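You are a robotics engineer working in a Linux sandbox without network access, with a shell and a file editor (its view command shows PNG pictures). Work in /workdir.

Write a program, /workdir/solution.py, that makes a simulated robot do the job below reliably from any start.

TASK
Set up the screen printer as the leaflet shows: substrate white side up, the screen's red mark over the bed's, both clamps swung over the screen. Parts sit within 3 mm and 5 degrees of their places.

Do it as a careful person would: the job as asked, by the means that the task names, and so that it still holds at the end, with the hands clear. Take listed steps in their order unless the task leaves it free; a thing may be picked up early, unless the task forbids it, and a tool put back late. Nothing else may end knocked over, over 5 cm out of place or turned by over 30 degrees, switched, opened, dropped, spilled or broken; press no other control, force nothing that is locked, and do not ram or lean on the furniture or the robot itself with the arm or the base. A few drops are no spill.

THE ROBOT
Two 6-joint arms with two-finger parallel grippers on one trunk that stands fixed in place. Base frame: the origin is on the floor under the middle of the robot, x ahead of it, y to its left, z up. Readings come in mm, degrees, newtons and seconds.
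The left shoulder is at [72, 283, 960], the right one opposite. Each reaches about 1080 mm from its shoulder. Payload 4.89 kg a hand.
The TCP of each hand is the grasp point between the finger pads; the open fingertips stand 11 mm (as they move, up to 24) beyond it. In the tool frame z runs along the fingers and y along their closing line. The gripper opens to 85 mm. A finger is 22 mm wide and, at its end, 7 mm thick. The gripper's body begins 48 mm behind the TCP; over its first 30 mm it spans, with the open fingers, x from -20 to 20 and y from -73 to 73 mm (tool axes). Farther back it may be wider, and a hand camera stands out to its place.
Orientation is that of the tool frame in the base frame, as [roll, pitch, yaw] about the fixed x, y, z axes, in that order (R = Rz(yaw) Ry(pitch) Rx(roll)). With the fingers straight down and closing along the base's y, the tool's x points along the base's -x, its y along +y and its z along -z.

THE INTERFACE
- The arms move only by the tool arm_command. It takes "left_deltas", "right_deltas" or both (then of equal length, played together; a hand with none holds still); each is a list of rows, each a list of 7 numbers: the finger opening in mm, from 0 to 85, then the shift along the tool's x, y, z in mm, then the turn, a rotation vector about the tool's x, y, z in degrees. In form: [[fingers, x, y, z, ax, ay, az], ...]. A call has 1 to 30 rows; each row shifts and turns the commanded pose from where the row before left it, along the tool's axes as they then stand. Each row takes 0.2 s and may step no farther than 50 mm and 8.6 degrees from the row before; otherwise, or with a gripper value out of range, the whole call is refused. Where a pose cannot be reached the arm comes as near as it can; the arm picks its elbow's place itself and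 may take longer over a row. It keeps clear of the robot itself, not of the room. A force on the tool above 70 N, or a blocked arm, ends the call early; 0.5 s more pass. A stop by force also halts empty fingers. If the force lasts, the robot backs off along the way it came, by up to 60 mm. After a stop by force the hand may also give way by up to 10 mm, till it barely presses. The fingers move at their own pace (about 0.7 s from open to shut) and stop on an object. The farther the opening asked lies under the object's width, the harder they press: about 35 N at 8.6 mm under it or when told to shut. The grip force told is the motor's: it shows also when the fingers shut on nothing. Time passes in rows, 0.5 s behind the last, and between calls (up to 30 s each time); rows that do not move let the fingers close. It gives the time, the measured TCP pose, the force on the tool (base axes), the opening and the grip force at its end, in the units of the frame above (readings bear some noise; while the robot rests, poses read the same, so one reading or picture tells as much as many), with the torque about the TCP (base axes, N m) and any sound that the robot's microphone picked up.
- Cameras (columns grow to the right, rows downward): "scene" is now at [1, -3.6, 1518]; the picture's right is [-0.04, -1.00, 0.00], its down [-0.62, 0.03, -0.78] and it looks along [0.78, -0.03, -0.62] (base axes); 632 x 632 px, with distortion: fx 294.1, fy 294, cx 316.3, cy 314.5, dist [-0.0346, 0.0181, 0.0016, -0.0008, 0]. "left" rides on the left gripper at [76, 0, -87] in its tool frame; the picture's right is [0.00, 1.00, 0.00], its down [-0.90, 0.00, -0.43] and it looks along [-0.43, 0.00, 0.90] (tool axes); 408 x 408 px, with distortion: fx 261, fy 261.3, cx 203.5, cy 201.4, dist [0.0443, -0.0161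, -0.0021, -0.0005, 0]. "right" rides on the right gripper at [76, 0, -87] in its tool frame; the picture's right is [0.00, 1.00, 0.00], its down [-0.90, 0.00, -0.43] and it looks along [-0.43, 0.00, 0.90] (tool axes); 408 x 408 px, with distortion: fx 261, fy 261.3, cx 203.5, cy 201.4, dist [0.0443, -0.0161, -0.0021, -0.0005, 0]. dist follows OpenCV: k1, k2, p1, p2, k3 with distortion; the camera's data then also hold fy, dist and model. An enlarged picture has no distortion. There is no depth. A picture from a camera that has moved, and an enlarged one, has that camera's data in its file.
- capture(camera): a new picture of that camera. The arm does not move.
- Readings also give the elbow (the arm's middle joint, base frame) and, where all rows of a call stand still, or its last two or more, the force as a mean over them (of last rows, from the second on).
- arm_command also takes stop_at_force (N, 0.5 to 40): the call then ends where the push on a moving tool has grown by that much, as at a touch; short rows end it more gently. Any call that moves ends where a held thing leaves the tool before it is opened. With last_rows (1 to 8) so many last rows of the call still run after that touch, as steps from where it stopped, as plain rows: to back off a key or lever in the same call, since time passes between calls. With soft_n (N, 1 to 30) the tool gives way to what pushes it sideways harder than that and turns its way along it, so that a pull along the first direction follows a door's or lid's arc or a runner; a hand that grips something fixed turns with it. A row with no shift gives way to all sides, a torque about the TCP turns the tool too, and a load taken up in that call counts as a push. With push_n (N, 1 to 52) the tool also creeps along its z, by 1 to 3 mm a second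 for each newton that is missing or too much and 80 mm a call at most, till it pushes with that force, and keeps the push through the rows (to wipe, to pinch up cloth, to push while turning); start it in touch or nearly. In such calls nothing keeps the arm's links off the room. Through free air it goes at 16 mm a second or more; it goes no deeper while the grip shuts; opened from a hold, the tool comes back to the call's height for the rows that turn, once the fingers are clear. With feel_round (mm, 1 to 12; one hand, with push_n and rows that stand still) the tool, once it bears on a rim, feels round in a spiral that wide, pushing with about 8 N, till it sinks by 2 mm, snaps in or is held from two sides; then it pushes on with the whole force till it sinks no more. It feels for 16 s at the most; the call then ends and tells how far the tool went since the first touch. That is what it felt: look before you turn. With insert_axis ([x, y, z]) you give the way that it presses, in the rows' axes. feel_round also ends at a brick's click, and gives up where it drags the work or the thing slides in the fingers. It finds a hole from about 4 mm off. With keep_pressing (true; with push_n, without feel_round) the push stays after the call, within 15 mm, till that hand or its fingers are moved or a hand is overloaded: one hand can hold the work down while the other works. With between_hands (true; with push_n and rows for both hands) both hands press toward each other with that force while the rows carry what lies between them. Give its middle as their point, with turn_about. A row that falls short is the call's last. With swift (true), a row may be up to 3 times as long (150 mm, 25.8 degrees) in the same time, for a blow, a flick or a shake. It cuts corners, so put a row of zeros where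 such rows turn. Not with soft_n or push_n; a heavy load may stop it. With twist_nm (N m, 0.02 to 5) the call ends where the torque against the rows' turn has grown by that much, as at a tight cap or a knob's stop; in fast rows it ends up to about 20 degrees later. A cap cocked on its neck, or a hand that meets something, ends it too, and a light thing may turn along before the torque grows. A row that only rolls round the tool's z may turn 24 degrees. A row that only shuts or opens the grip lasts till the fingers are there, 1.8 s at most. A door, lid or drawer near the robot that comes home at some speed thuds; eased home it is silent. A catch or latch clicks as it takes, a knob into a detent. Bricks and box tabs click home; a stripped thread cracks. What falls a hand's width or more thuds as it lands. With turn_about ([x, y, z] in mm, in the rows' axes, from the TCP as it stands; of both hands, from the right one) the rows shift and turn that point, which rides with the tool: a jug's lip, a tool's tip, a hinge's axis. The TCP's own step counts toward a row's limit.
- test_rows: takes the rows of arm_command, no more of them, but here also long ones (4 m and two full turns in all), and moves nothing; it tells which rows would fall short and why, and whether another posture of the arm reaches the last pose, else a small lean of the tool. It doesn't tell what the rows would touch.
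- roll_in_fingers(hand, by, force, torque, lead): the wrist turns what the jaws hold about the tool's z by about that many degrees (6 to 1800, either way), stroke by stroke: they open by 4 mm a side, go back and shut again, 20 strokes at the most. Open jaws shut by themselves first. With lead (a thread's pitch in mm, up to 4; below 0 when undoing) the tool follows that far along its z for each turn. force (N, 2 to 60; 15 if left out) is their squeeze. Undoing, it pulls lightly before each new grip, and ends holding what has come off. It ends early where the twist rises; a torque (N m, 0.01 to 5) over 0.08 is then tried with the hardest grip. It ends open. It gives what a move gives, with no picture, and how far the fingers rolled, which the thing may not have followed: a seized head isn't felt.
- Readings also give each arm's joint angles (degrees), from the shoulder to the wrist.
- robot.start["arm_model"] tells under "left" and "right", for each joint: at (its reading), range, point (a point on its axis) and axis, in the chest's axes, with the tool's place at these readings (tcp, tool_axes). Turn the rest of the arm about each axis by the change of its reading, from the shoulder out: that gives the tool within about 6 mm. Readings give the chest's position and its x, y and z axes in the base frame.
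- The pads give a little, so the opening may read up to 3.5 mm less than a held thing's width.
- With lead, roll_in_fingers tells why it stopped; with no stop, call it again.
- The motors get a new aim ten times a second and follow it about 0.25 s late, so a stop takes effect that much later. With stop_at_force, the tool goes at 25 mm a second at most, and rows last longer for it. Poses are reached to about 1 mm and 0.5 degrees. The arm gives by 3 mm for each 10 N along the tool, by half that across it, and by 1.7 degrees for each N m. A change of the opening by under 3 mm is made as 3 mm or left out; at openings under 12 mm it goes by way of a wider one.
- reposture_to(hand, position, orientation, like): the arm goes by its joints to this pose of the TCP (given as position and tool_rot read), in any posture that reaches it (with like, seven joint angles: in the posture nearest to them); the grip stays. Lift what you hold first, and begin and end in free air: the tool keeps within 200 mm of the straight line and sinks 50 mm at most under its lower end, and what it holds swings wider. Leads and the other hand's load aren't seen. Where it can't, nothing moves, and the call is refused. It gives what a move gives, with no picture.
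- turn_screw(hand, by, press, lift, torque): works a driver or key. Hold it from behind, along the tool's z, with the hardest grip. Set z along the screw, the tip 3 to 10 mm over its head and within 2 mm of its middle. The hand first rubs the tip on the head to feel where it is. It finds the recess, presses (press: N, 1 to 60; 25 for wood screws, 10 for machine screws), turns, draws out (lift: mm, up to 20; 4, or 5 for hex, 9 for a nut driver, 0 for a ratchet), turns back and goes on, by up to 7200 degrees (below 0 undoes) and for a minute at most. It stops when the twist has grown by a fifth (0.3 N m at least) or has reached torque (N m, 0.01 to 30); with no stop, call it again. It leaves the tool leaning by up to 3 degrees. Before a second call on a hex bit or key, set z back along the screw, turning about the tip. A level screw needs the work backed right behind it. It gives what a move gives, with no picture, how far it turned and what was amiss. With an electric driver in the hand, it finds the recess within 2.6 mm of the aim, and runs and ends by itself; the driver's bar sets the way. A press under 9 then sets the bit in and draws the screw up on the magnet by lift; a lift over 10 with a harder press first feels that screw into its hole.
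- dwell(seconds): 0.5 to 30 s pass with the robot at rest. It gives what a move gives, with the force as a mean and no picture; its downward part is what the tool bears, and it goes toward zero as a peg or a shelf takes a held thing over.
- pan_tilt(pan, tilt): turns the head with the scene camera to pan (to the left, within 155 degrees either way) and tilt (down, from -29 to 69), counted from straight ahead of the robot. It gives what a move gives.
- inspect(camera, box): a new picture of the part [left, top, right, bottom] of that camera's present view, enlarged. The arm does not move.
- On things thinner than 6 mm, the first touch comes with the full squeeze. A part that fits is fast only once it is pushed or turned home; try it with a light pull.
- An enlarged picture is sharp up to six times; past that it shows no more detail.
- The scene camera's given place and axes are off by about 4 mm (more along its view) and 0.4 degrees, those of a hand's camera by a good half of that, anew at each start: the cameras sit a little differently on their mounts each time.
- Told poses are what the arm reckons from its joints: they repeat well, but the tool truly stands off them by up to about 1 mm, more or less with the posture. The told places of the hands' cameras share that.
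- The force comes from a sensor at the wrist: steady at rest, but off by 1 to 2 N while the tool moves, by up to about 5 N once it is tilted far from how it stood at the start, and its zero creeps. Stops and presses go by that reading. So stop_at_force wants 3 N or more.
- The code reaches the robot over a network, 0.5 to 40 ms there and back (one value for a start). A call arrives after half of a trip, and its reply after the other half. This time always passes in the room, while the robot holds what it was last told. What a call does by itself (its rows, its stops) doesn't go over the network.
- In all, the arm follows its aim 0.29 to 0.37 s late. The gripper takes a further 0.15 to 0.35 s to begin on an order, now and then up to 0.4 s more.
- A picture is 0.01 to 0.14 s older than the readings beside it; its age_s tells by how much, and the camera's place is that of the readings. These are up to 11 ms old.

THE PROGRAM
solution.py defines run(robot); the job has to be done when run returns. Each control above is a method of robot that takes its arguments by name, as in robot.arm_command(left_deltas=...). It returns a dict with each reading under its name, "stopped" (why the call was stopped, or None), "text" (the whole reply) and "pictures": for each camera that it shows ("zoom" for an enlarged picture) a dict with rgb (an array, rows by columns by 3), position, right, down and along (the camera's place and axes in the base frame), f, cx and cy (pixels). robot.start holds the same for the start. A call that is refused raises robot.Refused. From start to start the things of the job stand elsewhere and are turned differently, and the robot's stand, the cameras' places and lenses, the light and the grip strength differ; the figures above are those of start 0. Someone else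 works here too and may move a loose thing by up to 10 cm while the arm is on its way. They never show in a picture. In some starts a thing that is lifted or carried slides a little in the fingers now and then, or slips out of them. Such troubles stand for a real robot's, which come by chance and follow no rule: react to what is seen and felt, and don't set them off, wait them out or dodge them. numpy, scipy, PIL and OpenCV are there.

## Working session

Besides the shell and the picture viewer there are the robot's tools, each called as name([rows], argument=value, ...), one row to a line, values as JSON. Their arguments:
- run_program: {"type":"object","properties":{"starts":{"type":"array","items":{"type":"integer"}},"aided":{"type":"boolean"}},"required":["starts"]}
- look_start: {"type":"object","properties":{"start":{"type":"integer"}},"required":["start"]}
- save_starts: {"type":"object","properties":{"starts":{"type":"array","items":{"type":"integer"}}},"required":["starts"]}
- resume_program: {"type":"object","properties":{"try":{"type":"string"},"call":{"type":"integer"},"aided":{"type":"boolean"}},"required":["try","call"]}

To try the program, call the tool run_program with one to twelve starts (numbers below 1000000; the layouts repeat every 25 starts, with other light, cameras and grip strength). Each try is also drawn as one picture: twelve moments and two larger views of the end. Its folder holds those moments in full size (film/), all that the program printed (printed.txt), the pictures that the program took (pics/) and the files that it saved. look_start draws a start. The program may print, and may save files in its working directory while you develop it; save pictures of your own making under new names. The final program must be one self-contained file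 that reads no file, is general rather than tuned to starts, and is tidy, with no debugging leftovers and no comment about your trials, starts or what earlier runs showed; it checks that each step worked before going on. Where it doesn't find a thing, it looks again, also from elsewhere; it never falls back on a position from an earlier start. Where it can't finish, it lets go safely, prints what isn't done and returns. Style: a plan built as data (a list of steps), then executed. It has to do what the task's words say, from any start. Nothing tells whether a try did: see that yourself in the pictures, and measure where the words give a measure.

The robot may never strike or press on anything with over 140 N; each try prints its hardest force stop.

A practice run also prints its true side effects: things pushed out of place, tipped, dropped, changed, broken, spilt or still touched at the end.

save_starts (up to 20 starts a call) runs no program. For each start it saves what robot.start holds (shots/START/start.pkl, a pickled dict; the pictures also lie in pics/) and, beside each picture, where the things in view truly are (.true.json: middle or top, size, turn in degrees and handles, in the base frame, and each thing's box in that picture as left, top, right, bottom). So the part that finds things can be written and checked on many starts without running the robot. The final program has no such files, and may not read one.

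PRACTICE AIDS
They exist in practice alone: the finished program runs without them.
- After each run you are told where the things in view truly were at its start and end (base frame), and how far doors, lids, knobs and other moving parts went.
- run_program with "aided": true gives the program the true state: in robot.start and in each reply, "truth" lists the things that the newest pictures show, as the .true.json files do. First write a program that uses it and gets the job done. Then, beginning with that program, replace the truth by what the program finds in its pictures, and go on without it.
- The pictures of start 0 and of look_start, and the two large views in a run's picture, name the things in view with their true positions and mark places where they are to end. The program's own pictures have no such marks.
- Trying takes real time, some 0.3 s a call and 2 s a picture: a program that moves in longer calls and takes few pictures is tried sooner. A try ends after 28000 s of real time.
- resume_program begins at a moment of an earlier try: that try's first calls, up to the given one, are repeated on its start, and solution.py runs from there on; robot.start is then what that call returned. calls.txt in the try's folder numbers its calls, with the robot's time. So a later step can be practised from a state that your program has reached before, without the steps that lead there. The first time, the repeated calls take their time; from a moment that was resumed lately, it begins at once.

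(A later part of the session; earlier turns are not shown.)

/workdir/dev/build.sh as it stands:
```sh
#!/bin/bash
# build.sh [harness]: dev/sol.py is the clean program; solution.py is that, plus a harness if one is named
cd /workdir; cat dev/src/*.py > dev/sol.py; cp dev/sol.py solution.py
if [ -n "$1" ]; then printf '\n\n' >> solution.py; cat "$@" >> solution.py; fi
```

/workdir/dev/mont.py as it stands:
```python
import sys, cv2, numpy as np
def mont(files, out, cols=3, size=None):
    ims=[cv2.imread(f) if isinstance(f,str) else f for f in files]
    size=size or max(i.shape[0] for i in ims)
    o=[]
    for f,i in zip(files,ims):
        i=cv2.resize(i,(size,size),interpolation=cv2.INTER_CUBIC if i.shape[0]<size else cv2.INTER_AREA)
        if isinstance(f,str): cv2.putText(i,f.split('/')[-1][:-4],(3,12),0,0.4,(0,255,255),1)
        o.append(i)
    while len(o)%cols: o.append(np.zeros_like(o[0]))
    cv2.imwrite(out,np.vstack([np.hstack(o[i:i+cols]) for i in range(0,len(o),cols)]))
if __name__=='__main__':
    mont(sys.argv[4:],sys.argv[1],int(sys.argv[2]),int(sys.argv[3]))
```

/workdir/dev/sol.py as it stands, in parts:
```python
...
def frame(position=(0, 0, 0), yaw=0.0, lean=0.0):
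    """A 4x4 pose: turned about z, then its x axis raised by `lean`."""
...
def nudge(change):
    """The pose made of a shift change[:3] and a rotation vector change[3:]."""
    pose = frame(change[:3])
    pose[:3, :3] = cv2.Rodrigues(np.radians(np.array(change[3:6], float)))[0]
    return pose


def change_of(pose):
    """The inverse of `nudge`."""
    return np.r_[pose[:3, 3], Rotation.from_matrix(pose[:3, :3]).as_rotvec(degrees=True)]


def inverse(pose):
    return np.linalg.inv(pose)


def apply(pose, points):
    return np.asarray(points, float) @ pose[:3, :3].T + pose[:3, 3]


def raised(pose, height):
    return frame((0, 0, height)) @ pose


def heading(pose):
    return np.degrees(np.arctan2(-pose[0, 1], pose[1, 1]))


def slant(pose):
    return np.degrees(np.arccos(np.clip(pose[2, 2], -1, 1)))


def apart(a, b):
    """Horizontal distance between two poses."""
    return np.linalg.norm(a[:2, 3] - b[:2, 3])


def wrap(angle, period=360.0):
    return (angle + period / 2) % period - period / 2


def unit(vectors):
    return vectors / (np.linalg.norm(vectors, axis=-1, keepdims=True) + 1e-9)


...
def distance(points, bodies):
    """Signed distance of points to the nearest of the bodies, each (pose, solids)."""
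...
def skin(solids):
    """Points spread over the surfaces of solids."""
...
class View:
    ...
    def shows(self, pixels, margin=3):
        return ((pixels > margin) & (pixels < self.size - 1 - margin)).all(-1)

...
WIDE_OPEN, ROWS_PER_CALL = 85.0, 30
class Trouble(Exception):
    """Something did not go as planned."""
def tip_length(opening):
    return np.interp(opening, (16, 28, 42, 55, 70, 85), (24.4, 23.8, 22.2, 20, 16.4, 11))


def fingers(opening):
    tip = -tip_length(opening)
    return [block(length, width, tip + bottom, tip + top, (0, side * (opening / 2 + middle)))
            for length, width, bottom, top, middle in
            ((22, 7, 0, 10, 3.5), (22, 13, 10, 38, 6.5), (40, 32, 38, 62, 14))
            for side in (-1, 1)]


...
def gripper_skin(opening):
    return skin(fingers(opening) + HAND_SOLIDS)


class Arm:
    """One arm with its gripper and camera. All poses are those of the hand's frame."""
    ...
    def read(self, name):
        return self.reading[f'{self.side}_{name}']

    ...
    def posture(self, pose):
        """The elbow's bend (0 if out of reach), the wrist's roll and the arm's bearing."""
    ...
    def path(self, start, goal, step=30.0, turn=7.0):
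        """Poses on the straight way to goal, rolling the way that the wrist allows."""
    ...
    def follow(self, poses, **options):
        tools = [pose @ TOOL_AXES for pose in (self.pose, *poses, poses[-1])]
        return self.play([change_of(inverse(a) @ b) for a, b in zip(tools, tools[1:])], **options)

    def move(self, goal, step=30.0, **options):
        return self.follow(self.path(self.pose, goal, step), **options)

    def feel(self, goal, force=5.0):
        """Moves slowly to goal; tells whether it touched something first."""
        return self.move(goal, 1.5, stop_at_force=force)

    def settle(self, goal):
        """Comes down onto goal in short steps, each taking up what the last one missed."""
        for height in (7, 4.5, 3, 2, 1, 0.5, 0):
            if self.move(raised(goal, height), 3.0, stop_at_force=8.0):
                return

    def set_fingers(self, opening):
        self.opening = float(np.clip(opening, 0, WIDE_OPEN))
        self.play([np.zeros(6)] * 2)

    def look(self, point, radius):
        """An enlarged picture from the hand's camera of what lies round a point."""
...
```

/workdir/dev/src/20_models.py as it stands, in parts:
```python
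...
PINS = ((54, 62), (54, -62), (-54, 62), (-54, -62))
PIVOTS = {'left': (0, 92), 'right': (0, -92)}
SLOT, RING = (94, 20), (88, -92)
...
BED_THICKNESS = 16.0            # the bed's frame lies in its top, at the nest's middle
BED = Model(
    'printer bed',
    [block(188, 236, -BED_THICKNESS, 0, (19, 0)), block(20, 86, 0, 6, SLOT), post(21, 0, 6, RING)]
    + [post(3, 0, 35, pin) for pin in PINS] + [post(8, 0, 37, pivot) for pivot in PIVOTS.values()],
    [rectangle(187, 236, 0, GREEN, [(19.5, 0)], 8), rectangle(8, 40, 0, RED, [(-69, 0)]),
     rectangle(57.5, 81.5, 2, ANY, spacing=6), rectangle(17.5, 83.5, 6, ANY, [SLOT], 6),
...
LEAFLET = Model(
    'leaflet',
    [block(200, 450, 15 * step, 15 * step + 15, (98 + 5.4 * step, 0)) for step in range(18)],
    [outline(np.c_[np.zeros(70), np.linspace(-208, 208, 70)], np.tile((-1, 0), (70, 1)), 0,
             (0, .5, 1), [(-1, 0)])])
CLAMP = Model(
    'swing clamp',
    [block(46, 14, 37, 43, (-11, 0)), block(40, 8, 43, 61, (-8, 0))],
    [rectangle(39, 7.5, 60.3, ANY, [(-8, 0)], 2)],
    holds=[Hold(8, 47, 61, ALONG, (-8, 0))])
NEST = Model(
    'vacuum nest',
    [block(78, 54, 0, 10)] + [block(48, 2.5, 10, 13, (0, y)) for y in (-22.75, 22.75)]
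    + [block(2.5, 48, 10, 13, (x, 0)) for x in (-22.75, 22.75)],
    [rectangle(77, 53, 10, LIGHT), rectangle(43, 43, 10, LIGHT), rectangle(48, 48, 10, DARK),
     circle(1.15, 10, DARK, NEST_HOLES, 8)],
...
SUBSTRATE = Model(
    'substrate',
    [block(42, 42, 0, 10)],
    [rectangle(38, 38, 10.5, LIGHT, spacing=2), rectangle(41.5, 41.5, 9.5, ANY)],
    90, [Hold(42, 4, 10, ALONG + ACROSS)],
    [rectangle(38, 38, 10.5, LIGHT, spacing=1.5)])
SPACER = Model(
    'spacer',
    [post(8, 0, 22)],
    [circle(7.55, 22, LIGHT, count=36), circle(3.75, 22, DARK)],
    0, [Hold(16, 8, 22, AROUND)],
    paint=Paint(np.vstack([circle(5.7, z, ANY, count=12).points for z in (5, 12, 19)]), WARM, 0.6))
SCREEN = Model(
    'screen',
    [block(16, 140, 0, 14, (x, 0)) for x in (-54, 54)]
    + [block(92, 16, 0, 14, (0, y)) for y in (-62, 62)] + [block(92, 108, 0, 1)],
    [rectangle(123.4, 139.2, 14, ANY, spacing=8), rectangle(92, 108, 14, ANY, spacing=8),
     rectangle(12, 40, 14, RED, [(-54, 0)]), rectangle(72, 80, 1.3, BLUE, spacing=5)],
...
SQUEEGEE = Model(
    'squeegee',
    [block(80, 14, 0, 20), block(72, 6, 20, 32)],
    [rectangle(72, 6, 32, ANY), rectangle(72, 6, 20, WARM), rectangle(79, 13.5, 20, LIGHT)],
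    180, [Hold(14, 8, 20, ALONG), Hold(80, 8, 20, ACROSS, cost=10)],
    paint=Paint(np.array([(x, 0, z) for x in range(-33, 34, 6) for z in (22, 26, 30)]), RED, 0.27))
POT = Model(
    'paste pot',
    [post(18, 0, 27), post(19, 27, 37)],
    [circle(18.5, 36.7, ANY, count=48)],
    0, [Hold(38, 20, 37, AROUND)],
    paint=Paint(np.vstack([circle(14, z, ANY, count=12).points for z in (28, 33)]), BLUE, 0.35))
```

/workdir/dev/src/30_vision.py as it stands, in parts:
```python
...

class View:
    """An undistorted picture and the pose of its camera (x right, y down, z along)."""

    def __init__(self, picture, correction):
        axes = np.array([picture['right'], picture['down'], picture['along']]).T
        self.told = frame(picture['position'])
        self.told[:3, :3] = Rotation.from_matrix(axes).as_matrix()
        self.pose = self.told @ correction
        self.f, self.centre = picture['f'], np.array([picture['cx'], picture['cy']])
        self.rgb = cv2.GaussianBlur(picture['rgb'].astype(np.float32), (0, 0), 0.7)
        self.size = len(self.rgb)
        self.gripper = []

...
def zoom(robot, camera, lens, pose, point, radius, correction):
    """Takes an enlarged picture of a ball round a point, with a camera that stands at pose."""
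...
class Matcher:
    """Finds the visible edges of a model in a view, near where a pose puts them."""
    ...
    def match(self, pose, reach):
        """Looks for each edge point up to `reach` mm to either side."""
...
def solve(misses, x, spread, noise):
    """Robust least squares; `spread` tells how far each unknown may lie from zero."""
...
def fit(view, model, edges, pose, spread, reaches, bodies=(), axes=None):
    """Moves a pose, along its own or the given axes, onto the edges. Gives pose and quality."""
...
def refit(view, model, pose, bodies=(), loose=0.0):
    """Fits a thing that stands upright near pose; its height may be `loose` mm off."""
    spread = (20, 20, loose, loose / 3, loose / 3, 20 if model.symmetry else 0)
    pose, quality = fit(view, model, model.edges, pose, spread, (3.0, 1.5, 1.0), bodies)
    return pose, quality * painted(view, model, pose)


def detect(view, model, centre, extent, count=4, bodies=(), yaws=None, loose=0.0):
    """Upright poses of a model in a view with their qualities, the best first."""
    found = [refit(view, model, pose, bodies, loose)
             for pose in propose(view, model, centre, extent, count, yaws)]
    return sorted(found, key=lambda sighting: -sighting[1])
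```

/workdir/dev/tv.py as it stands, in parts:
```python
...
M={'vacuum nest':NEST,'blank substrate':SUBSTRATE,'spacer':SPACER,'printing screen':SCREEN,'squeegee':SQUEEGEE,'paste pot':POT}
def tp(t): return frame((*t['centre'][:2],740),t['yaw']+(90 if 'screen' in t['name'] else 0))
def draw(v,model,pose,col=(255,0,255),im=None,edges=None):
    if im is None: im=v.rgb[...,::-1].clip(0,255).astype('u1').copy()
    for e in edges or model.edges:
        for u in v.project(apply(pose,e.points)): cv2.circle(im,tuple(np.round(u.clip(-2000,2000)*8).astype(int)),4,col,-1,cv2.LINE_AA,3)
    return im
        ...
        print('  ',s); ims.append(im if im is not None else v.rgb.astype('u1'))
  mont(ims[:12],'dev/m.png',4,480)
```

```bash
cd /workdir && sed -i 's/(98 + 5.4 \* step, 0)/(92 + 5.4 * step, 0)/' dev/src/20_models.py && cat > dev/src/50_bench.py <<'E'
# --------------------------------------------------------------- the bench

WORK_HEIGHT = 750               # where the search for the bed begins
HEAD_TURNS = ((0, 42), (18, 42), (-18, 42), (0, 33), (0, 52))
HOVER = 105                     # a hand travels this far above where it grips
SURE = 0.6                      # from this quality on, a fit counts as a sighting
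PARTS = {NEST: 1, SUBSTRATE: 1, SPACER: 4, SCREEN: 1, SQUEEGEE: 1, POT: 1}


@dataclass(eq=False)
class Thing:
    model: Model
    pose: np.ndarray


def bodies(things):
    return [(thing.pose, thing.model.solids) for thing in things]


def clearance(points, things, enough=12.0):
    """The gap between points and things, leaving out what lies wholly below the points."""
    gap, floor = enough, points[:, 2].min()
    for thing in things:
        local = apply(inverse(thing.pose), points)
        near = (np.linalg.norm(local[:, :2], axis=1) < thing.model.radius + enough) & (
            local[:, 2] < thing.model.height + enough)
        if near.any():
            solids = [s for s in thing.model.solids if slant(thing.pose) > 3
                      or thing.pose[2, 3] + s[2] + s[5] > floor]
            gap = min(gap, distance(points[near], [(thing.pose, solids)]).min())
    return gap


class Bench:
    """What is known of the table top, and how the arms get about over it."""

    def __init__(self, robot):
        self.robot = robot
        self.arms = [Arm(robot, side) for side in ('left', 'right')]
        self.lens, self.correction = None, frame()      # of the head's camera
        self.bed, self.clamps, self.fixed, self.loose = None, {}, [], []

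    def others(self, thing=None):
        return [other for other in self.fixed + self.loose if other is not thing]

    # Getting about

    def passable(self, arm, stations, load):
        points = np.vstack([gripper_skin(round(arm.opening)), *load])
        way = [pose for a, b in zip(stations, stations[1:]) for pose in arm.path(a, b, 15, 6)]
        return all(arm.posture(pose)[0] > 15 and clearance(apply(pose, points), self.others()) > 4
                   for pose in way)

    def travel(self, arm, goal, load=()):
        """Moves by the first clear way; `load` holds the skin of a carried thing."""
        for other in self.arms:
            if other is not arm:
                self.park(other)
        start = arm.pose
        top = max(start[2, 3], goal[2, 3])
        first, last = (frame((*-80 * unit(pose[:2, 3] - arm.base[:2]), top - pose[2, 3])) @ pose
                       for pose in (start, goal))
        for vias in ([], [first], [last], [first, last]):
            stations = [start, *vias, goal]
            if self.passable(arm, stations, load):
                arm.follow([pose for a, b in zip(stations, stations[1:])
                            for pose in arm.path(a, b, 25 if load else 40)])
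                return
        raise Trouble('there is no clear way for the arm')

    def park(self, arm):
        if apart(arm.pose, arm.rest) > 20:
            clear = frame((*-60 * unit(arm.pose[:2, 3] - arm.base[:2]), 60)) @ arm.pose
            arm.follow(arm.path(arm.pose, clear, 40) + arm.path(clear, arm.rest, 45))

    def vantage(self, arm, point, roll, height):
        """A pose from which the hand points at a spot, as upright as its reach allows."""
        bearing = np.degrees(np.arctan2(*(point - arm.base)[1::-1]))
        for lean in range(0, 50, 5):
            pose = frame(point, bearing, lean) @ frame((0, 0, height), roll)
            if arm.strain(pose) < 6 and clearance(
                    apply(pose, gripper_skin(WIDE_OPEN)), self.others()) > 8:
                return pose
        return None

    # Finding the printer

    def head_view(self, point, radius):
        return zoom(self.robot, 'scene', self.lens, camera_pose(self.lens), point, radius,
                    self.correction)

    def find_printer(self):
        """Finds the bed and the leaflet, and sets all three cameras true against the bed."""
        for arm in self.arms:
            self.park(arm)
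        view, seen = self.find_bed()
        self.stand_printer(view, seen)
        for arm in self.arms:
            self.calibrate(arm)
        bed = self.arms[0].bed @ nudge(change_of(inverse(self.arms[0].bed) @ self.arms[1].bed) / 2)
        view.pose = bed @ inverse(seen) @ view.told
        self.correction = inverse(view.told) @ view.pose
        self.stand_printer(view, bed)

    def find_bed(self):
        for pan, tilt in HEAD_TURNS:
            self.robot.pan_tilt(pan=pan, tilt=tilt)
            self.lens = self.robot.capture(camera='scene')['pictures']['scene']
            eye, along = self.lens['position'], self.lens['along']
            middle = eye + along * (WORK_HEIGHT - eye[2]) / along[2]
            view = self.head_view(middle, 440)
            for rise in (0, 25, -25):
                for pose, quality in detect(view, BED, middle + (0, 0, rise), (200, 250), 2,
                                            yaws=np.arange(-32, 33, 4.0), loose=10):
                    if quality > 0.42:
                        upright = frame(pose[:3, 3], heading(pose))
                        return view, refit(view, BED, upright)[0]
        raise Trouble('the printer bed was not found')

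    def stand_printer(self, view, bed):
        self.bed = bed
        self.clamps = {side: Thing(CLAMP, bed @ frame((*pivot, 0))) for side, pivot in PIVOTS.items()}
        self.fixed = [Thing(BED, bed), *self.clamps.values()]
        behind = apply(bed, (250, 0, -BED_THICKNESS))
        sightings = detect(view, LEAFLET, behind, (125, 250), 3, yaws=np.arange(-30, 31, 1.0))
        self.fixed += [Thing(LEAFLET, pose) for pose, quality in sightings[:1] if quality > 0.4]

    def calibrate(self, arm):
        """Finds the hand camera's true seat and the bed together, from three sides and a touch."""
        matchers, middle = [], self.bed[:3, 3]
        for roll in (0, 90, -90, 45, -45, 135, -135):
            stand = self.vantage(arm, middle, roll, 125)
            if stand is None or len(matchers) == 3:
                continue
            self.travel(arm, stand)
            view, clamps = arm.look(middle, 140), bodies(self.clamps.values())
            for pose, _ in detect(view, BED, middle, (30, 30), 1, clamps, [heading(self.bed)], 8):
                pose, quality = fit(view, BED, BED.marks, pose, (3, 3, 3, 1, 1, 1), (2, 1, .6), clamps)
                if quality > SURE:
                    matchers.append(Matcher(view, BED, BED.marks, pose, clamps))
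                    matchers[-1].match(pose, 0.6)
        if len(matchers) < 3:
            raise Trouble(f'the {arm.side} hand camera did not find the bed')

        def adjust(bed, height_spread):
            def misses(x):
                return np.concatenate([m.misses(bed @ nudge(x[6:]), m.view.told @ nudge(x[:6]))
                                       for m in matchers])
            x, spread = np.zeros(12), (3, 3, 3, .5, .5, .5, 20, 20, height_spread, .1, .1, 3)
            for noise in (3, 1, 0.3, 0.15, 0.15):
                x = solve(misses, x, spread, noise)
            arm.correction, arm.bed = nudge(x[:6]), bed @ nudge(x[6:])

        adjust(self.bed, 20)
        adjust(raised(arm.bed, self.touch_bed(arm)), 0.15)

    def touch_bed(self, arm):
        """Touches the bed's front with shut fingers; gives how much higher it is than thought."""
        spot = apply(arm.bed, (-52, 0, 0))
        stand = self.vantage(arm, spot, 0, 90)
        arm.opening = 0.0
        self.travel(arm, stand)
        tips = skin(fingers(0))
        down = frame(spot - apply(stand, tips)[apply(stand, tips)[:, 2].argmin()] * (0, 0, 1)
                     - apply(stand, (0, 0, -24)) * (1, 1, 0)) @ stand
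        arm.move(raised(down, 70))
        arm.move(raised(down, 10))
        if not arm.feel(raised(down, -8), 4.0):
            raise Trouble('the bed was not felt where it was seen')
        error = apply(arm.pose, tips)[:, 2].min() - spot[2]
        arm.move(raised(down, HOVER))
        arm.opening = WIDE_OPEN
        return error

    # Finding the parts

    def missing(self, model):
        return PARTS[model] - sum(thing.model is model for thing in self.others())

    def admit(self, model, pose):
        """Takes a sighting for a loose part, if it stands in a place where one could."""
        x, y, _ = apply(inverse(self.bed), pose[:3, 3])
        inside = apply(pose, model.skin * (0.7, 0.7, 1))
        if self.missing(model) and abs(x) < 330 and abs(y) < 420 and clearance(
                inside, self.others()) > 0:
            self.loose.append(Thing(model, pose))

    def survey(self):
        """Finds the loose parts with the head's camera, the arms out of its way."""
        for arm in self.arms:
            self.park(arm)
        middles = [apply(self.bed, (10, y, -BED_THICKNESS)) for y in (165, -165)]
        views = [self.head_view(middle, 240) for middle in middles]
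        known, self.loose = self.loose, []
        for thing in known:
            pose, quality = max((refit(view, thing.model, thing.pose, bodies(self.fixed))
                                 for view in views), key=lambda sighting: sighting[1])
            if quality > SURE:
                self.admit(thing.model, pose)
        found = [(quality, model, pose) for model in PARTS if self.missing(model)
                 for view, middle in zip(views, middles)
                 for pose, quality in detect(view, model, middle, (280, 210), 4 * PARTS[model] + 4)]
        for quality, model, pose in sorted(found, key=lambda sighting: -sighting[0]):
            if quality > SURE:
                self.admit(model, pose)


E
python - <<'E'
p='/workdir/dev/src/30_vision.py'; s=open(p).read()
s=s.replace('''class View:''','''def camera_pose(picture):
    pose = frame(picture['position'])
    axes = np.array([picture['right'], picture['down'], picture['along']]).T
    pose[:3, :3] = Rotation.from_matrix(axes).as_matrix()
    return pose


class View:''',1)
s=s.replace('''        axes = np.array([picture['right'], picture['down'], picture['along']]).T
        self.told = frame(picture['position'])
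        self.told[:3, :3] = Rotation.from_matrix(axes).as_matrix()
''','''        self.told = camera_pose(picture)
''')
open(p,'w').write(s)
E
cat > dev/src/60_planner.py <<'E'
# ------------------------------------------------------- choosing the grip

LEANS = (0, 8, -8, 15, -15, 22, -22, 29, -29, 36, -36)
LEAN_COST = 0.25


@dataclass
class Carry:
    """One arm takes a thing by a hold and brings it to a goal."""
    cost: float
    arm: Arm
    thing: Thing
    hold: Hold
    grasp: np.ndarray           # the hand, in the thing's frame
    goal: np.ndarray


def open_width(hold):
    return min(hold.width + 14, WIDE_OPEN)


@lru_cache(maxsize=None)
def grasp_pose(hold, yaw, lean):
    """The hand in the thing's frame: tips at their height, pads centred on the hold."""
    pad = apply(frame(lean=lean), [(x, 0, z - tip_length(hold.width))
                                   for x in range(-11, 12, 2) for z in range(38)])
    lift = hold.low - pad[:, 2].min()
    middle = pad[pad[:, 2] + lift <= hold.top, 0].mean()
    return frame((*hold.at, 0), yaw) @ frame((-middle, 0, lift), lean=lean)


def site_cost(arm, hand, hold, things):
    """How awkward and how cramped it is to grip or let go at a pose; infinite if too much."""
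    strain = max(arm.strain(hand), arm.strain(raised(hand, HOVER)))
    if strain == np.inf:
        return strain
    points = np.vstack([gripper_skin(open_width(hold)), skin(fingers(hold.width)[:2])])
    gap = clearance(apply(hand, points), things)
    return strain + 0.12 * (12 - gap) ** 2 if gap > 2 else np.inf


def plan_carry(bench, thing, goal, midway=None):
    """The easiest way for one arm to bring a thing to goal, or None."""
    things, symmetry, best = bench.others(thing), thing.model.symmetry or 15, None
    for lean in LEANS:
        if best and best.cost <= LEAN_COST * abs(lean):
            break
        for arm in bench.arms:
            for hold in thing.model.holds:
                starts, ends = ({yaw: site_cost(arm, pose @ grasp_pose(hold, yaw, lean), hold, things)
                                 for yaw in hold.yaws} for pose in (thing.pose, goal))
                for yaw in hold.yaws:
                    grasp = grasp_pose(hold, yaw, lean)
                    for turn in np.arange(0, 360, symmetry):
                        cost = (hold.cost + LEAN_COST * abs(lean) + starts[yaw]
                                + ends[(yaw + turn) % 360])
                        if cost < (best.cost if best else np.inf) and (
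                                midway is None or swings(arm, thing.pose, midway, goal, grasp)):
                            best = Carry(cost, arm, thing, hold, grasp, goal @ frame(yaw=turn))
    return best


def swings(arm, start, midway, goal, grasp):
    """Whether the wrist can follow a thing that turns from start to goal."""
    rolls = [arm.posture(pose @ grasp)[1] for pose in (start, midway, goal)]
    return arm.strain(midway @ grasp) < np.inf and abs(np.diff(rolls)).max() < 90


E
cat > dev/plan0.py <<'E'
import sys, glob, json, pickle, time; sys.path.insert(0,'dev')
from tv import *
def load(k):
    class R: start=pickle.load(open(f'shots/{k}/start.pkl','rb'))
    seen={}
    for f in glob.glob(f'shots/{k}/pics/*.true.json'):
        for t in json.load(open(f))['things']: seen[(t['name'],tuple(t['centre']))]=t
    seen=list(seen.values()); b=Bench(R)
    piv=[t for t in seen if 'clamp' in t['name']][0]; B=np.array(piv['pivot'],float); B[1]+=-92 if 'left' in piv['name'] else 92; B[2]=756
    b.bed=frame(B); b.clamps={s:Thing(CLAMP,b.bed@frame((*p,0))) for s,p in PIVOTS.items()}; b.fixed=[Thing(BED,b.bed),*b.clamps.values()]
    lf=[t for t in seen if 'printer leaflet' in t['name']]
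    b.fixed.append(Thing(LEAFLET,frame((*lf[0]['centre'][:2],740),lf[0]['yaw']+90)@frame((-88,0,0)) if lf else frame(B+(200,0,-16))))
    b.loose=[Thing(M[t['name']],tp(t)) for t in seen if t['name'] in M]
    return b
def d(c):
    if c is None: return 'NONE'
    H=c.goal@c.grasp; return f"{c.arm.side[0]} w{c.hold.width} y{heading(H):.0f} l{np.degrees(np.arcsin(H[2,0])):.0f} c{c.cost:.0f}"
if __name__=='__main__':
  for k in range(12):
    b=load(k); s=f'{k} {b.bed[:2,3]} '; t0=time.time()
    for m,g in [(NEST,frame(yaw=90)),(SUBSTRATE,frame((0,0,10)))]+[(SPACER,frame((*p,0))) for p in PINS]+[(SCREEN,frame((0,0,22))),('left',90),('right',-90),(SQUEEGEE,frame((*SLOT,0),90)),(POT,frame((*RING,0)))]:
        if isinstance(m,str):
            c=b.clamps[m]; cs=plan_carry(b,c,c.pose@frame(yaw=g),c.pose@frame(yaw=g/2)); c.pose=c.pose@frame(yaw=g); s+=' | C '+d(cs); continue
        T=[t for t in b.loose if t.model is m]
        if not T: s+=' | -'; b.fixed.append(Thing(m,b.bed@g)); continue
        cs=[c for c in (plan_carry(b,t,b.bed@g) for t in T) if c]; c=min(cs,key=lambda c:c.cost) if cs else None
        t=c.thing if c else T[0]; b.loose.remove(t); s+=f' | {m.name.split()[-1][:3]} '+d(c)+('' if c else str(t.pose[:2,3])+str(round(heading(t.pose)))); t.pose=b.bed@g; b.fixed.append(t)
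    print(s,round(time.time()-t0))
E
dev/build.sh; python dev/plan0.py
```

```text
0 [835. -50.]  | nes r w54 y90 l0 c3 | sub r w42 y-0 l8 c3 | spa l w16 y-30 l15 c11 | spa r w16 y15 l8 c8 | spa r w16 y15 l0 c6 | spa l w16 y-30 l29 c13 | scr l w16 y-90 l8 c3 | C r w8 y90 l29 c8 | C r w8 y-90 l0 c1 | squ r w80 y-0 l15 c23 | pot r w38 y-0 l15 c4 11
1 [ 835. -100.]  | nes r w54 y90 l0 c1 | sub r w42 y-0 l15 c5 | spa r w16 y0 l15 c11 | spa r w16 y15 l8 c8 | spa r w16 y15 l0 c6 | spa r w16 y-15 l0 c7 | scr l w16 y90 l-8 c8 | C r w8 y90 l15 c6 | C r w8 y-90 l0 c1 | squ r w80 y-0 l15 c19 | pot r w38 y0 l29 c9 14
2 [785.   0.]  | nes r w54 y90 l0 c2 | sub r w42 y-0 l0 c0 | spa l w16 y-15 l0 c8 | spa r w16 y15 l15 c11 | spa l w16 y15 l0 c6 | spa l w16 y-30 l29 c15 | scr l w16 y-90 l0 c5 | C l w8 y90 l0 c1 | C r w8 y-90 l0 c1 | squ l w14 y-90 l15 c17 | pot r w38 y-0 l8 c2 14
3 [885.  50.]  | nes l w54 y90 l-29 c11 | sub l w42 y-0 l15 c4 | spa l w16 y-15 l22 c11 | spa r w16 y30 l22 c16 | spa l w16 y15 l0 c6 | spa l w16 y-30 l8 c8 | scr NONE[932. 256.]84 | C l w8 y90 l0 c12 | C l w8 y-90 l36 c15 | squ l w80 y-0 l29 c33 | pot r w38 y-0 l36 c11 12
4 [835.   0.]  | nes NONE[1005.  -36.]-85 | sub r w42 y-0 l8 c3 | spa l w16 y-15 l15 c10 | spa r w16 y15 l15 c10 | spa l w16 y15 l0 c6 | spa r w16 y-15 l0 c9 | scr l w16 y90 l0 c1 | C l w8 y90 l0 c3 | C r w8 y-90 l0 c3 | squ r w80 y-0 l22 c29 | pot r w38 y0 l22 c6 15
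5 [785.   0.]  | nes r w54 y90 l22 c7 | sub l w42 y-0 l0 c0 | spa l w16 y-15 l0 c8 | spa r w16 y15 l0 c8 | spa l w16 y15 l0 c6 | spa l w16 y-30 l0 c6 | scr l w16 y-90 l0 c1 | C l w8 y90 l0 c1 | C r w8 y-90 l0 c1 | squ l w80 y-0 l15 c16 | pot r w38 y-0 l8 c2 15
6 [735. 100.]  | nes r w54 y90 l0 c2 | sub l w42 y-0 l0 c0 | spa l w16 y-15 l0 c6 | spa l w16 y-15 l0 c6 | spa l w16 y15 l0 c6 | spa l w16 y-15 l0 c6 | scr l w16 y-90 l0 c2 | C l w8 y90 l0 c1 | C l w8 y-90 l0 c1 | squ l w14 y-90 l15 c11 | pot l w38 y-15 l8 c2 14
7 [785.   0.]  | nes r w54 y90 l0 c2 | sub l w42 y-0 l0 c0 | spa l w16 y-15 l0 c8 | spa r w16 y15 l0 c8 | spa l w16 y15 l0 c6 | spa r w16 y15 l29 c13 | scr l w16 y-90 l0 c2 | C l w8 y90 l0 c1 | C r w8 y-90 l0 c1 | squ l w80 y-0 l15 c16 | pot r w38 y0 l8 c2 17
8 [785.  50.]  | nes l w54 y-90 l0 c2 | sub r w42 y-0 l8 c4 | spa l w16 y-15 l0 c6 | spa r w16 y15 l8 c8 | spa l w16 y15 l0 c6 | spa l w16 y-30 l29 c13 | scr l w16 y-90 l0 c1 | C l w8 y90 l0 c1 | C r w8 y-90 l0 c1 | squ l w80 y-0 l8 c14 | pot r w38 y0 l15 c4 14
9 [735. -50.]  | nes r w54 y90 l0 c1 | sub r w42 y-0 l0 c1 | spa l w16 y-15 l0 c6 | spa r w16 y15 l0 c6 | spa r w16 y30 l0 c6 | spa l w16 y-30 l0 c6 | scr l w16 y-90 l8 c5 | C r w8 y90 l0 c1 | C r w8 y-90 l0 c1 | squ r w14 y90 l8 c9 | pot r w38 y-0 l15 c8 17
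10 [ 835. -100.]  | nes r w54 y-90 l-8 c6 | sub r w42 y-0 l0 c0 | spa r w16 y-0 l15 c10 | spa r w16 y15 l8 c8 | spa r w16 y15 l0 c6 | spa r w16 y-45 l-15 c21 | scr r w16 y90 l36 c13 | C r w8 y90 l15 c6 | C r w8 y-90 l0 c1 | squ r w80 y-0 l15 c19 | pot r w38 y-0 l15 c4 17
11 [835. -50.]  | nes r w54 y90 l0 c3 | sub r w42 y-0 l8 c3 | spa l w16 y-30 l15 c11 | spa r w16 y15 l15 c10 | spa l w16 y15 l0 c6 | spa r w16 y-15 l0 c14 | scr l w16 y-90 l8 c3 | C r w8 y90 l29 c8 | C r w8 y-90 l0 c1 | squ r w80 y-0 l15 c23 | pot r w38 y-0 l15 c4 17
```

```bash
cd /workdir && cat > dev/src/70_handling.py <<'E'
# ---------------------------------------------------------- handling things

SQUEEZE = 9.0                   # the fingers are told to shut this much under a thing's width


def sight(bench, arm, thing):
    """Looks at a thing with the hand's camera and sets its pose by what that shows."""
    model, others = thing.model, bodies(bench.others(thing))
    view = arm.look(apply(thing.pose, (0, 0, model.height / 2)), model.radius + 22)
    yaws = heading(thing.pose) + (np.arange(-12, 13, 3.0) if model.symmetry else np.zeros(1))
    sightings = detect(view, model, thing.pose[:3, 3], (14, 14), 3, others, yaws)
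    for pose, _ in sightings[:1]:
        spread = (2, 2, 0.5, 0.3, 0.3, 2 if model.symmetry else 0)
        pose, quality = fit(view, model, model.marks, pose, spread, (1.5, 0.8, 0.5), others)
        if quality > 0.5:
            thing.pose = pose
            return
    raise Trouble(f'the {model.name} is not where it was')


def take_hold(bench, carry):
    """Comes down on a thing, looking twice on the way, and shuts the fingers on it."""
    arm, thing, width = carry.arm, carry.thing, carry.hold.width
    arm.opening = open_width(carry.hold)
    bench.travel(arm, raised(thing.pose @ carry.grasp, HOVER))
    sight(bench, arm, thing)
    above = thing.model.height - carry.hold.low + 12
    arm.move(raised(thing.pose @ carry.grasp, above))
    sight(bench, arm, thing)
    hand = thing.pose @ carry.grasp
    if site_cost(arm, hand, carry.hold, bench.others(thing)) == np.inf:
        raise Trouble(f'the fingers have no room at the {thing.model.name}')
    arm.move(raised(hand, above - 6))
    if arm.move(raised(hand, 2), 3.0, stop_at_force=5.0) or arm.feel(hand):
        raise Trouble(f'the fingers met something at the {thing.model.name}')
    arm.set_fingers(width - SQUEEZE)
    if not -4.5 < arm.read('opening') - width < 2:
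        raise Trouble(f'the fingers did not close on the {thing.model.name}')


def measure_grip(bench, carry, held):
    """Where the thing lies in the hand now, starting from where it lay."""
    arm, model = carry.arm, carry.thing.model
    view = arm.look(apply(arm.pose @ held, (0, 0, model.height / 2)), model.radius + 12)
    spread = (2, 1, 0.5, 1, 2, 1)
    pose, quality = fit(view, model, model.marks, arm.pose @ held, spread, (2, 1, 0.6, 0.5),
                        axes=arm.pose)
    if quality < 0.5:
        raise Trouble(f'the {model.name} is not seen in the fingers')
    return inverse(arm.pose) @ pose


def let_go(carry):
    arm = carry.arm
    arm.set_fingers(open_width(carry.hold))
    arm.move(raised(arm.pose, 25), 6.0)
    arm.move(raised(arm.pose, HOVER - 25))


def seat(bench, carry, held, depth):
    """Lowers the held thing by feel into a place `depth` deep."""
    arm = carry.arm
    for attempt in range(4):
        held = measure_grip(bench, carry, held)
        hand = carry.goal @ inverse(held)
        arm.settle(raised(hand, depth + 2))
        arm.feel(raised(hand, -2))
        if arm.pose[2, 3] - hand[2, 3] < 1.5:
            return
        arm.move(raised(hand, depth + 12), 5.0)
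    raise Trouble(f'the {carry.thing.model.name} does not go in')


def transfer(bench, carry, depth):
    arm, thing = carry.arm, carry.thing
    take_hold(bench, carry)
    held = measure_grip(bench, carry, inverse(arm.pose) @ thing.pose)
    bench.loose.remove(thing)
    arm.move(raised(arm.pose, HOVER), 15.0)
    hand = carry.goal @ inverse(held)
    bench.travel(arm, raised(hand, HOVER), [apply(held, thing.model.skin)])
    arm.move(raised(hand, depth + 12), 15.0)
    seat(bench, carry, held, depth)
    let_go(carry)
    thing.pose = carry.goal
    bench.loose.append(thing)


E
cat > dev/src/80_job.py <<'E'
# ----------------------------------------------------------------- the job

@dataclass
class Put:
    """Puts a part in its place on the bed, lowering it `depth` into or onto what holds it."""
    what: str
    model: Model
    place: np.ndarray
    depth: float

    def attempt(self, bench):
        bench.survey()
        parts = [thing for thing in bench.loose if thing.model is self.model]
        carries = [plan_carry(bench, part, bench.bed @ self.place) for part in parts]
        carry = min(filter(None, carries), key=lambda option: option.cost, default=None)
        if carry is None:
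            raise Trouble(f'no {self.model.name} is within reach')
        arm, thing = carry.arm, carry.thing
        carry.goal = arm.bed @ inverse(bench.bed) @ carry.goal
        transfer(bench, carry, self.depth)
        sight(bench, arm, thing)
        error = inverse(carry.goal) @ thing.pose
        if np.linalg.norm(error[:3, 3]) > 2 or abs(heading(error)) > 3:
            raise Trouble(f'the {self.model.name} does not sit right')
        bench.loose.remove(thing)
        bench.fixed.append(thing)


@dataclass
class Swing:
    """Turns a clamp about its pivot to an angle."""
    what: str
    side: str
    angle: float

    def attempt(self, bench):
        clamp = bench.clamps[self.side]
        goal = bench.bed @ frame((*PIVOTS[self.side], 0), self.angle)
        turn = wrap(heading(goal) - heading(clamp.pose))
        carry = plan_carry(bench, clamp, goal, clamp.pose @ frame(yaw=turn / 2))
        if carry is None:
            raise Trouble('the clamp is out of reach')
        arm = carry.arm
        take_hold(bench, carry)
        pivot = arm.bed @ frame((*PIVOTS[self.side], 0))
        turn = wrap(heading(goal) - heading(clamp.pose))
        start = arm.pose
        arm.follow([pivot @ frame(yaw=yaw) @ inverse(pivot) @ start
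                    for yaw in np.linspace(0, turn, 2 + int(abs(turn) / 3.5))[1:]])
        let_go(carry)
        clamp.pose = pivot @ frame(yaw=self.angle)
        sight(bench, arm, clamp)
        if abs(wrap(heading(goal) - heading(clamp.pose))) > 3:
            raise Trouble('the clamp is not all the way over')


PLAN = [
    Put("nest in the bed's frame", NEST, frame(yaw=90), depth=3),
    Put('substrate in the nest', SUBSTRATE, frame((0, 0, 10)), depth=3),
    *(Put(f'spacer on pin {number}', SPACER, frame((*pin, 0)), depth=35)
      for number, pin in enumerate(PINS, 1)),
    Put('screen on the pins', SCREEN, frame((0, 0, 22)), depth=13),
    Swing('left clamp over the screen', 'left', 90),
    Swing('right clamp over the screen', 'right', -90),
    Put('squeegee in its slot', SQUEEGEE, frame((*SLOT, 0), 90), depth=6),
    Put('paste pot in its ring', POT, frame((*RING, 0)), depth=6),
]
ATTEMPTS = 3


def withdraw(bench):
    for arm in bench.arms:
        if apart(arm.pose, arm.rest) > 20:
            arm.set_fingers(arm.read('opening') + 12)
            arm.move(raised(arm.pose, max(0, bench.bed[2, 3] + 130 - arm.pose[2, 3])), 15)
            bench.park(arm)


def run(robot):
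    bench = Bench(robot)
    bench.find_printer()
    for step in PLAN:
        for _ in range(ATTEMPTS):
            try:
                step.attempt(bench)
                print('done:', step.what)
                break
            except Trouble as trouble:
                print(f'{step.what}: {trouble}')
                withdraw(bench)
        else:
            break
    withdraw(bench)
E
cat > dev/h.py <<'E'
# ---- dev harness (never part of the final program)
import pickle, time, traceback, sys as _sys
np.set_printoptions(precision=2, suppress=True, linewidth=220)
_LOG = []; _OUT = open('trace.txt', 'w'); _T0 = time.process_time(); _CLOCK = [0]; _TRUTH = {}
def _tr(*a):
    _OUT.write(f'[{_CLOCK[0]:.0f}s {time.process_time()-_T0:.0f}c] ' + ' '.join(str(x) for x in a) + '\n'); _OUT.flush()
_print = print
def print(*a):
    _tr('PRINT', *a)
    if not str(a[0]).startswith('done'): _print(*a)
def _p(P): return np.r_[P[:3, 3], change_of(frame(yaw=-heading(P)) @ P)[3:5], heading(P)]
class _Robot:
    def __init__(s, r): s._r = r; s.start = r.start; s.Refused = r.Refused; s.n = 0
    def __getattr__(s, name):
        def call(**kw):
            r = getattr(s._r, name)(**kw); s.n += 1
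            if 'clock' in r: _CLOCK[0] = r['clock']
            if r.get('truth'): _TRUTH['now'] = r['truth']
            if name == 'inspect':
                _LOG.append(dict(n=s.n, cam=kw['camera'], pic={k: (cv2.imencode('.jpg', v[..., ::-1], [1, 96])[1] if k == 'rgb' else v) for k, v in r['pictures']['zoom'].items()}, truth=r.get('truth'), fits=[], by=_sys._getframe(2).f_code.co_name + '<' + _sys._getframe(3).f_code.co_name))
                _tr('  pic', len(_LOG) - 1, 'call', s.n, kw['camera'], _LOG[-1]['by'])
            elif name == 'arm_command':
                h = 'left' if 'left_deltas' in kw else 'right'
                _tr('   cmd', s.n, h[0], len(kw[h + '_deltas']), {k: v for k, v in kw.items() if 'deltas' not in k} or '', r[h + '_position'], r[h + '_tool_rot'], 'F', r[h + '_wrist_force'], 'op', r[h + '_opening'], r[h + '_gripper_force'], r['stopped'] or '', [l for l in r['text'].split('\n') if 'sound' in l or 'heard' in l or 'felt' in l] or '')
            return r
        return call
_fit = fit
def fit(view, model, edges, pose, spread, reaches, bodies=(), axes=None):
    P, q = _fit(view, model, edges, pose, spread, reaches, bodies, axes)
    if _LOG and hasattr(view, 'k'):
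        _LOG[view.k]['fits'].append((model.name, edges is model.marks, pose, P, q)); _LOG[view.k]['pose'] = view.pose; _LOG[view.k]['gripper'] = view.gripper
        if _sys._getframe(1).f_code.co_name != 'refit': _tr('    fit', model.name, 'q %.2f' % q, _p(P), 'moved', change_of(inverse(pose) @ P))
    return P, q
_zoom = zoom
def zoom(*a):
    v = _zoom(*a); v.k = len(_LOG) - 1; _LOG[-1]['pose'] = v.pose; return v
def _wrap(owner, name, after):
    f = getattr(owner, name) if owner else globals()[name]
    def g(*a, **k):
        r = f(*a, **k); after(r, *a); return r
    setattr(owner, name, g) if owner else globals().__setitem__(name, g)
_wrap(Bench, 'calibrate', lambda r, b, arm: _tr('CAL', arm.side, change_of(arm.correction), 'bed', _p(arm.bed)))
_wrap(Bench, 'touch_bed', lambda r, b, arm: _tr('touch', r, _p(arm.bed)))
_wrap(Bench, 'survey', lambda r, b, *a: _tr('SURVEY', [(t.model.name[-6:], *[int(round(x)) for x in _p(t.pose)[[0, 1, 2, 5]]]) for t in b.loose]))
_wrap(Arm, 'settle', lambda r, arm, goal: _tr('  settled', np.r_[arm.pose[:3, 3] - goal[:3, 3], change_of(arm.pose @ inverse(goal))[3:]]))
_take = take_hold
def take_hold(bench, c):
    _tr('TAKE', c.thing.model.name, c.arm.side, 'w', c.hold.width, 'cost %.1f' % c.cost, 'from', _p(c.thing.pose @ c.grasp), 'to', _p(c.goal @ c.grasp)); return _take(bench, c)
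_wrap(None, 'measure_grip', lambda r, b, c, held, *a: _tr('  held', change_of(r @ c.grasp)))
_run = run
def run(robot):
    try: _run(_Robot(robot))
    except Exception: _print(traceback.format_exc()[-900:]); _tr(traceback.format_exc())
    finally:
        _print(f'sim {_CLOCK[0]:.0f}s cpu {time.process_time()-_T0:.0f}s pics {len(_LOG)}'); pickle.dump(_LOG, open('log.pkl', 'wb'))
E
dev/build.sh dev/h.py; python -c "import solution"; rm -f trace.txt
```

```text
(no output)
```

run_program(starts=[5])

```text
start 5: the program ran to its end; ended at 47 s after 20 calls; force stops 0; side effects: none; picture: runs/007_start5/film.png
truly, at the start (base frame, mm): vacuum nest middle [970.0, -267.0, 746.0], turned -135.0 degrees; blank substrate middle [648.0, -123.0, 745.0], turned -143.0 degrees; spacer middle [674.0, -49.0, 751.0], turned -17.0 degrees; spacer middle [765.0, 170.0, 751.0], turned 24.0 degrees; spacer middle [716.0, 176.0, 751.0], turned 119.0 degrees; spacer middle [612.0, 146.0, 751.0], turned 18.0 degrees; printing screen middle [877.0, 223.0, 747.0], turned -72.0 degrees; squeegee middle [616.0, -239.0, 756.0], turned 121.0 degrees; paste pot middle [814.0, -162.0, 758.0], turned 13.0 degrees; left swing clamp middle [776.0, 92.0, 803.0], turned to 0.0 degrees (shut 0.0, open 90.0); right swing clamp middle [776.0, -92.0, 803.0], turned to 0.0 degrees (shut 0.0, open 90.0); red probe middle [649.0, -384.0, 749.0], turned 0.0 degrees; red probe middle [649.0, -426.0, 749.0], turned 0.0 degrees
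truly, at the end (base frame, mm): vacuum nest middle [970.0, -267.0, 746.0], turned -135.0 degrees; blank substrate middle [648.0, -123.0, 745.0], turned -143.0 degrees; spacer middle [674.0, -49.0, 751.0], turned -17.0 degrees; spacer middle [765.0, 170.0, 751.0], turned 24.0 degrees; spacer middle [716.0, 176.0, 751.0], turned 119.0 degrees; spacer middle [612.0, 146.0, 751.0], turned 18.0 degrees; printing screen middle [877.0, 223.0, 747.0], turned -72.0 degrees; squeegee middle [616.0, -239.0, 756.0], turned 121.0 degrees; paste pot middle [814.0, -162.0, 758.0], turned 13.0 degrees; left swing clamp middle [776.0, 92.0, 803.0], turned to 0.0 degrees (shut 0.0, open 90.0); right swing clamp middle [776.0, -92.0, 803.0], turned to 0.0 degrees (shut 0.0, open 90.0); screen printer leaflet middle [1082.0, 56.0, 873.0], turned -88.0 degrees; red probe middle [649.0, -510.0, 749.0], turned 0.0 degrees; red probe middle [649.0, -468.0, 749.0], turned 0.0 degrees; thumb nut middle [660.0, -572.0, 747.0], turned -90.0 degrees; red probe middle [649.0, -426.0, 749.0], turned 0.0 degrees
truly, parts that move: left swing clamp turns from 0 (shut) to 90 (open) degrees: 0 at the start, 0 to 0 on the way, 0 at the end; right swing clamp turns from 0 (shut) to 90 (open) degrees: 0 at the start, 0 to 0 on the way, 0 at the end
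Traceback (most recent call last):
  File "solution.py", line 1099, in run
    try: _run(_Robot(robot))
         ~~~~^^^^^^^^^^^^^^^
  File "solution.py", line 1033, in run
    bench.find_printer()
    ~~~~~~~~~~~~~~~~~~^^
  File "solution.py", line 688, in find_printer
    self.calibrate(arm)
    ~~~~~~~~~~~~~~^^^^^
  File "solution.py", line 1087, in g
    r = f(*a, **k); after(r, *a); return r
  File "solution.py", line 732, in calibrate
    raise Trouble(f'the {arm.side} hand camera did not find the bed')
<run_path>.Trouble: the left hand camera did not find the bed

sim 47s cpu 3s pics 8
```

```bash
cd /workdir && wc -l dev/src/*; cat runs/007_start5/trace.txt | cut -c1-220 | head -60; cat > dev/show.py <<'E'
import sys, pickle; sys.path.insert(0,'dev')
from tv import *
import glob
MM={m.name:m for m in (BED,LEAFLET,CLAMP,*PARTS)}
def load(run):
    return pickle.load(open(glob.glob(f'runs/{run}*/log.pkl')[0],'rb'))
def view(l):
    pic=dict(l['pic']); pic['rgb']=cv2.imdecode(pic['rgb'],1)[...,::-1]; v=View(pic,np.eye(4)); v.pose=l['pose']; v.gripper=l.get('gripper',[]); return v
def render(l,k,last=True):
    v=view(l); im=cv2.imdecode(l['pic']['rgb'],1); f=l['fits']
    if l['cam']=='scene': f=[x for x in f if x[4]>.5]
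    elif f: f=[f[-1]] if last and f[-1][1] else [max(f,key=lambda x:x[4])]
    for n,mk,p0,p,q in f: draw(v,MM[n],p,(255,0,255) if q<.5 else (0,255,0),im,MM[n].marks if mk else None)
    cv2.putText(im,f"{k} {l['by'][:22]} {f[0][4] if f else 0:.2f}",(3,16),0,.55,(0,255,255),1)
    return im
if __name__=='__main__':
    log=load(sys.argv[1]); ks=eval(sys.argv[2]) if len(sys.argv)>2 else range(len(log))
    cols=int(sys.argv[3]) if len(sys.argv)>3 else 4
    mont([render(log[k],k) for k in ks if k<len(log)],'dev/m.png',cols,min(480,1900//cols))
E
python dev/show.py 007
```

```text
  110 dev/src/10_geometry.py
  147 dev/src/20_models.py
  202 dev/src/30_vision.py
  130 dev/src/40_arm.py
  207 dev/src/50_bench.py
   68 dev/src/60_planner.py
   88 dev/src/70_handling.py
   93 dev/src/80_job.py
 1045 total
[3s 0c]    cmd 1 l 12  [399.8, 519.8, 1079.9] [-180.0, 0.0, 179.9] F [0.3, -0.4, 0.3] op 85.3 0.0  
[6s 0c]    cmd 2 r 11  [399.8, -518.8, 1080.4] [179.9, 0.0, 179.9] F [-0.1, 0.3, 0.1] op 85.3 0.0  
[7s 0c]   pic 0 call 5 scene zoom<head_view
[13s 2c]    cmd 6 l 18  [782.0, 3.8, 890.7] [180.0, -0.1, 150.1] F [0.0, 0.5, 0.5] op 85.3 0.1  
[13s 2c]   pic 1 call 7 left zoom<look
[13s 2c]     fit printer bed q 0.23 [779.05   1.22 759.6    1.29   0.94   0.83] moved [ 1.16  0.58 -1.32  0.38  0.4   0.37]
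[16s 2c]    cmd 8 l 14  [779.1, 3.3, 890.8] [180.0, 0.0, -120.0] F [-0.1, 0.2, 0.0] op 85.3 0.0  
[16s 2c]   pic 2 call 9 left zoom<look
[16s 2c]     fit printer bed q 0.45 [784.91  -3.71 759.05   0.48  -0.25  -0.2 ] moved [-0.28  0.12 -1.48 -0.28 -0.14  0.15]
[23s 2c]    cmd 10 l 27  [779.3, 3.3, 891.3] [180.0, 0.1, 59.6] F [0.3, 0.1, 0.2] op 85.3 0.2  
[23s 2c]   pic 3 call 11 left zoom<look
[23s 2c]     fit printer bed q 0.43 [788.06   2.55 763.48   0.87  -0.55  -0.44] moved [-0.56 -0.16  0.04 -0.07 -0.22 -0.19]
[28s 2c]    cmd 12 l 21  [779.0, 3.5, 891.0] [179.8, 0.2, -165.1] F [0.6, 0.0, 0.5] op 85.3 0.0  
[28s 2c]   pic 4 call 13 left zoom<look
[28s 3c]     fit printer bed q 0.18 [777.91  -1.28 760.04   0.04   0.47   0.75] moved [ 0.35  0.89 -1.17 -0.22  0.14  0.46]
[31s 3c]    cmd 14 l 14  [780.8, 2.6, 891.2] [180.0, 0.3, 105.1] F [-0.1, 0.1, -0.4] op 85.3 0.0  
[31s 3c]   pic 5 call 15 left zoom<look
[31s 3c]     fit printer bed q 0.15 [777.25   4.51 761.75   0.8   -0.47   0.89] moved [-0.2   0.42  1.54 -0.11  0.56  0.43]
[37s 3c]    cmd 16 l 27  [780.8, 2.0, 891.5] [-179.9, 0.2, -75.2] F [0.3, 0.3, 0.1] op 85.3 0.0  
[37s 3c]   pic 6 call 17 left zoom<look
[37s 3c]     fit printer bed q 0.38 [787.93  -4.19 762.97  -0.71  -0.72  -0.03] moved [-0.39  0.06  0.17 -0.46 -0.43  0.4 ]
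[44s 3c]    cmd 18 l 30  [780.8, 2.2, 891.3] [-179.9, 0.2, 77.4] F [0.3, 0.4, 0.2] op 85.3 0.1  
[47s 3c]    cmd 19 l 10  [780.4, 2.3, 890.5] [179.9, 0.1, 14.8] F [0.4, 0.1, 0.3] op 85.3 0.0  
[47s 3c]   pic 7 call 20 left zoom<look
[47s 3c]     fit printer bed q 0.76 [784.53  -0.1  754.28   0.09  -0.34   0.09] moved [-3.02 -0.62 -5.57 -0.07  0.73 -0.39]
[47s 3c] Traceback (most recent call last):
  File "solution.py", line 1099, in run
    try: _run(_Robot(robot))
         ~~~~^^^^^^^^^^^^^^^
  File "solution.py", line 1033, in run
    bench.find_printer()
    ~~~~~~~~~~~~~~~~~~^^
  File "solution.py", line 688, in find_printer
    self.calibrate(arm)
    ~~~~~~~~~~~~~~^^^^^
  File "solution.py", line 1087, in g
    r = f(*a, **k); after(r, *a); return r
  File "solution.py", line 732, in calibrate
    raise Trouble(f'the {arm.side} hand camera did not find the bed')
<run_path>.Trouble: the left hand camera did not find the bed
```

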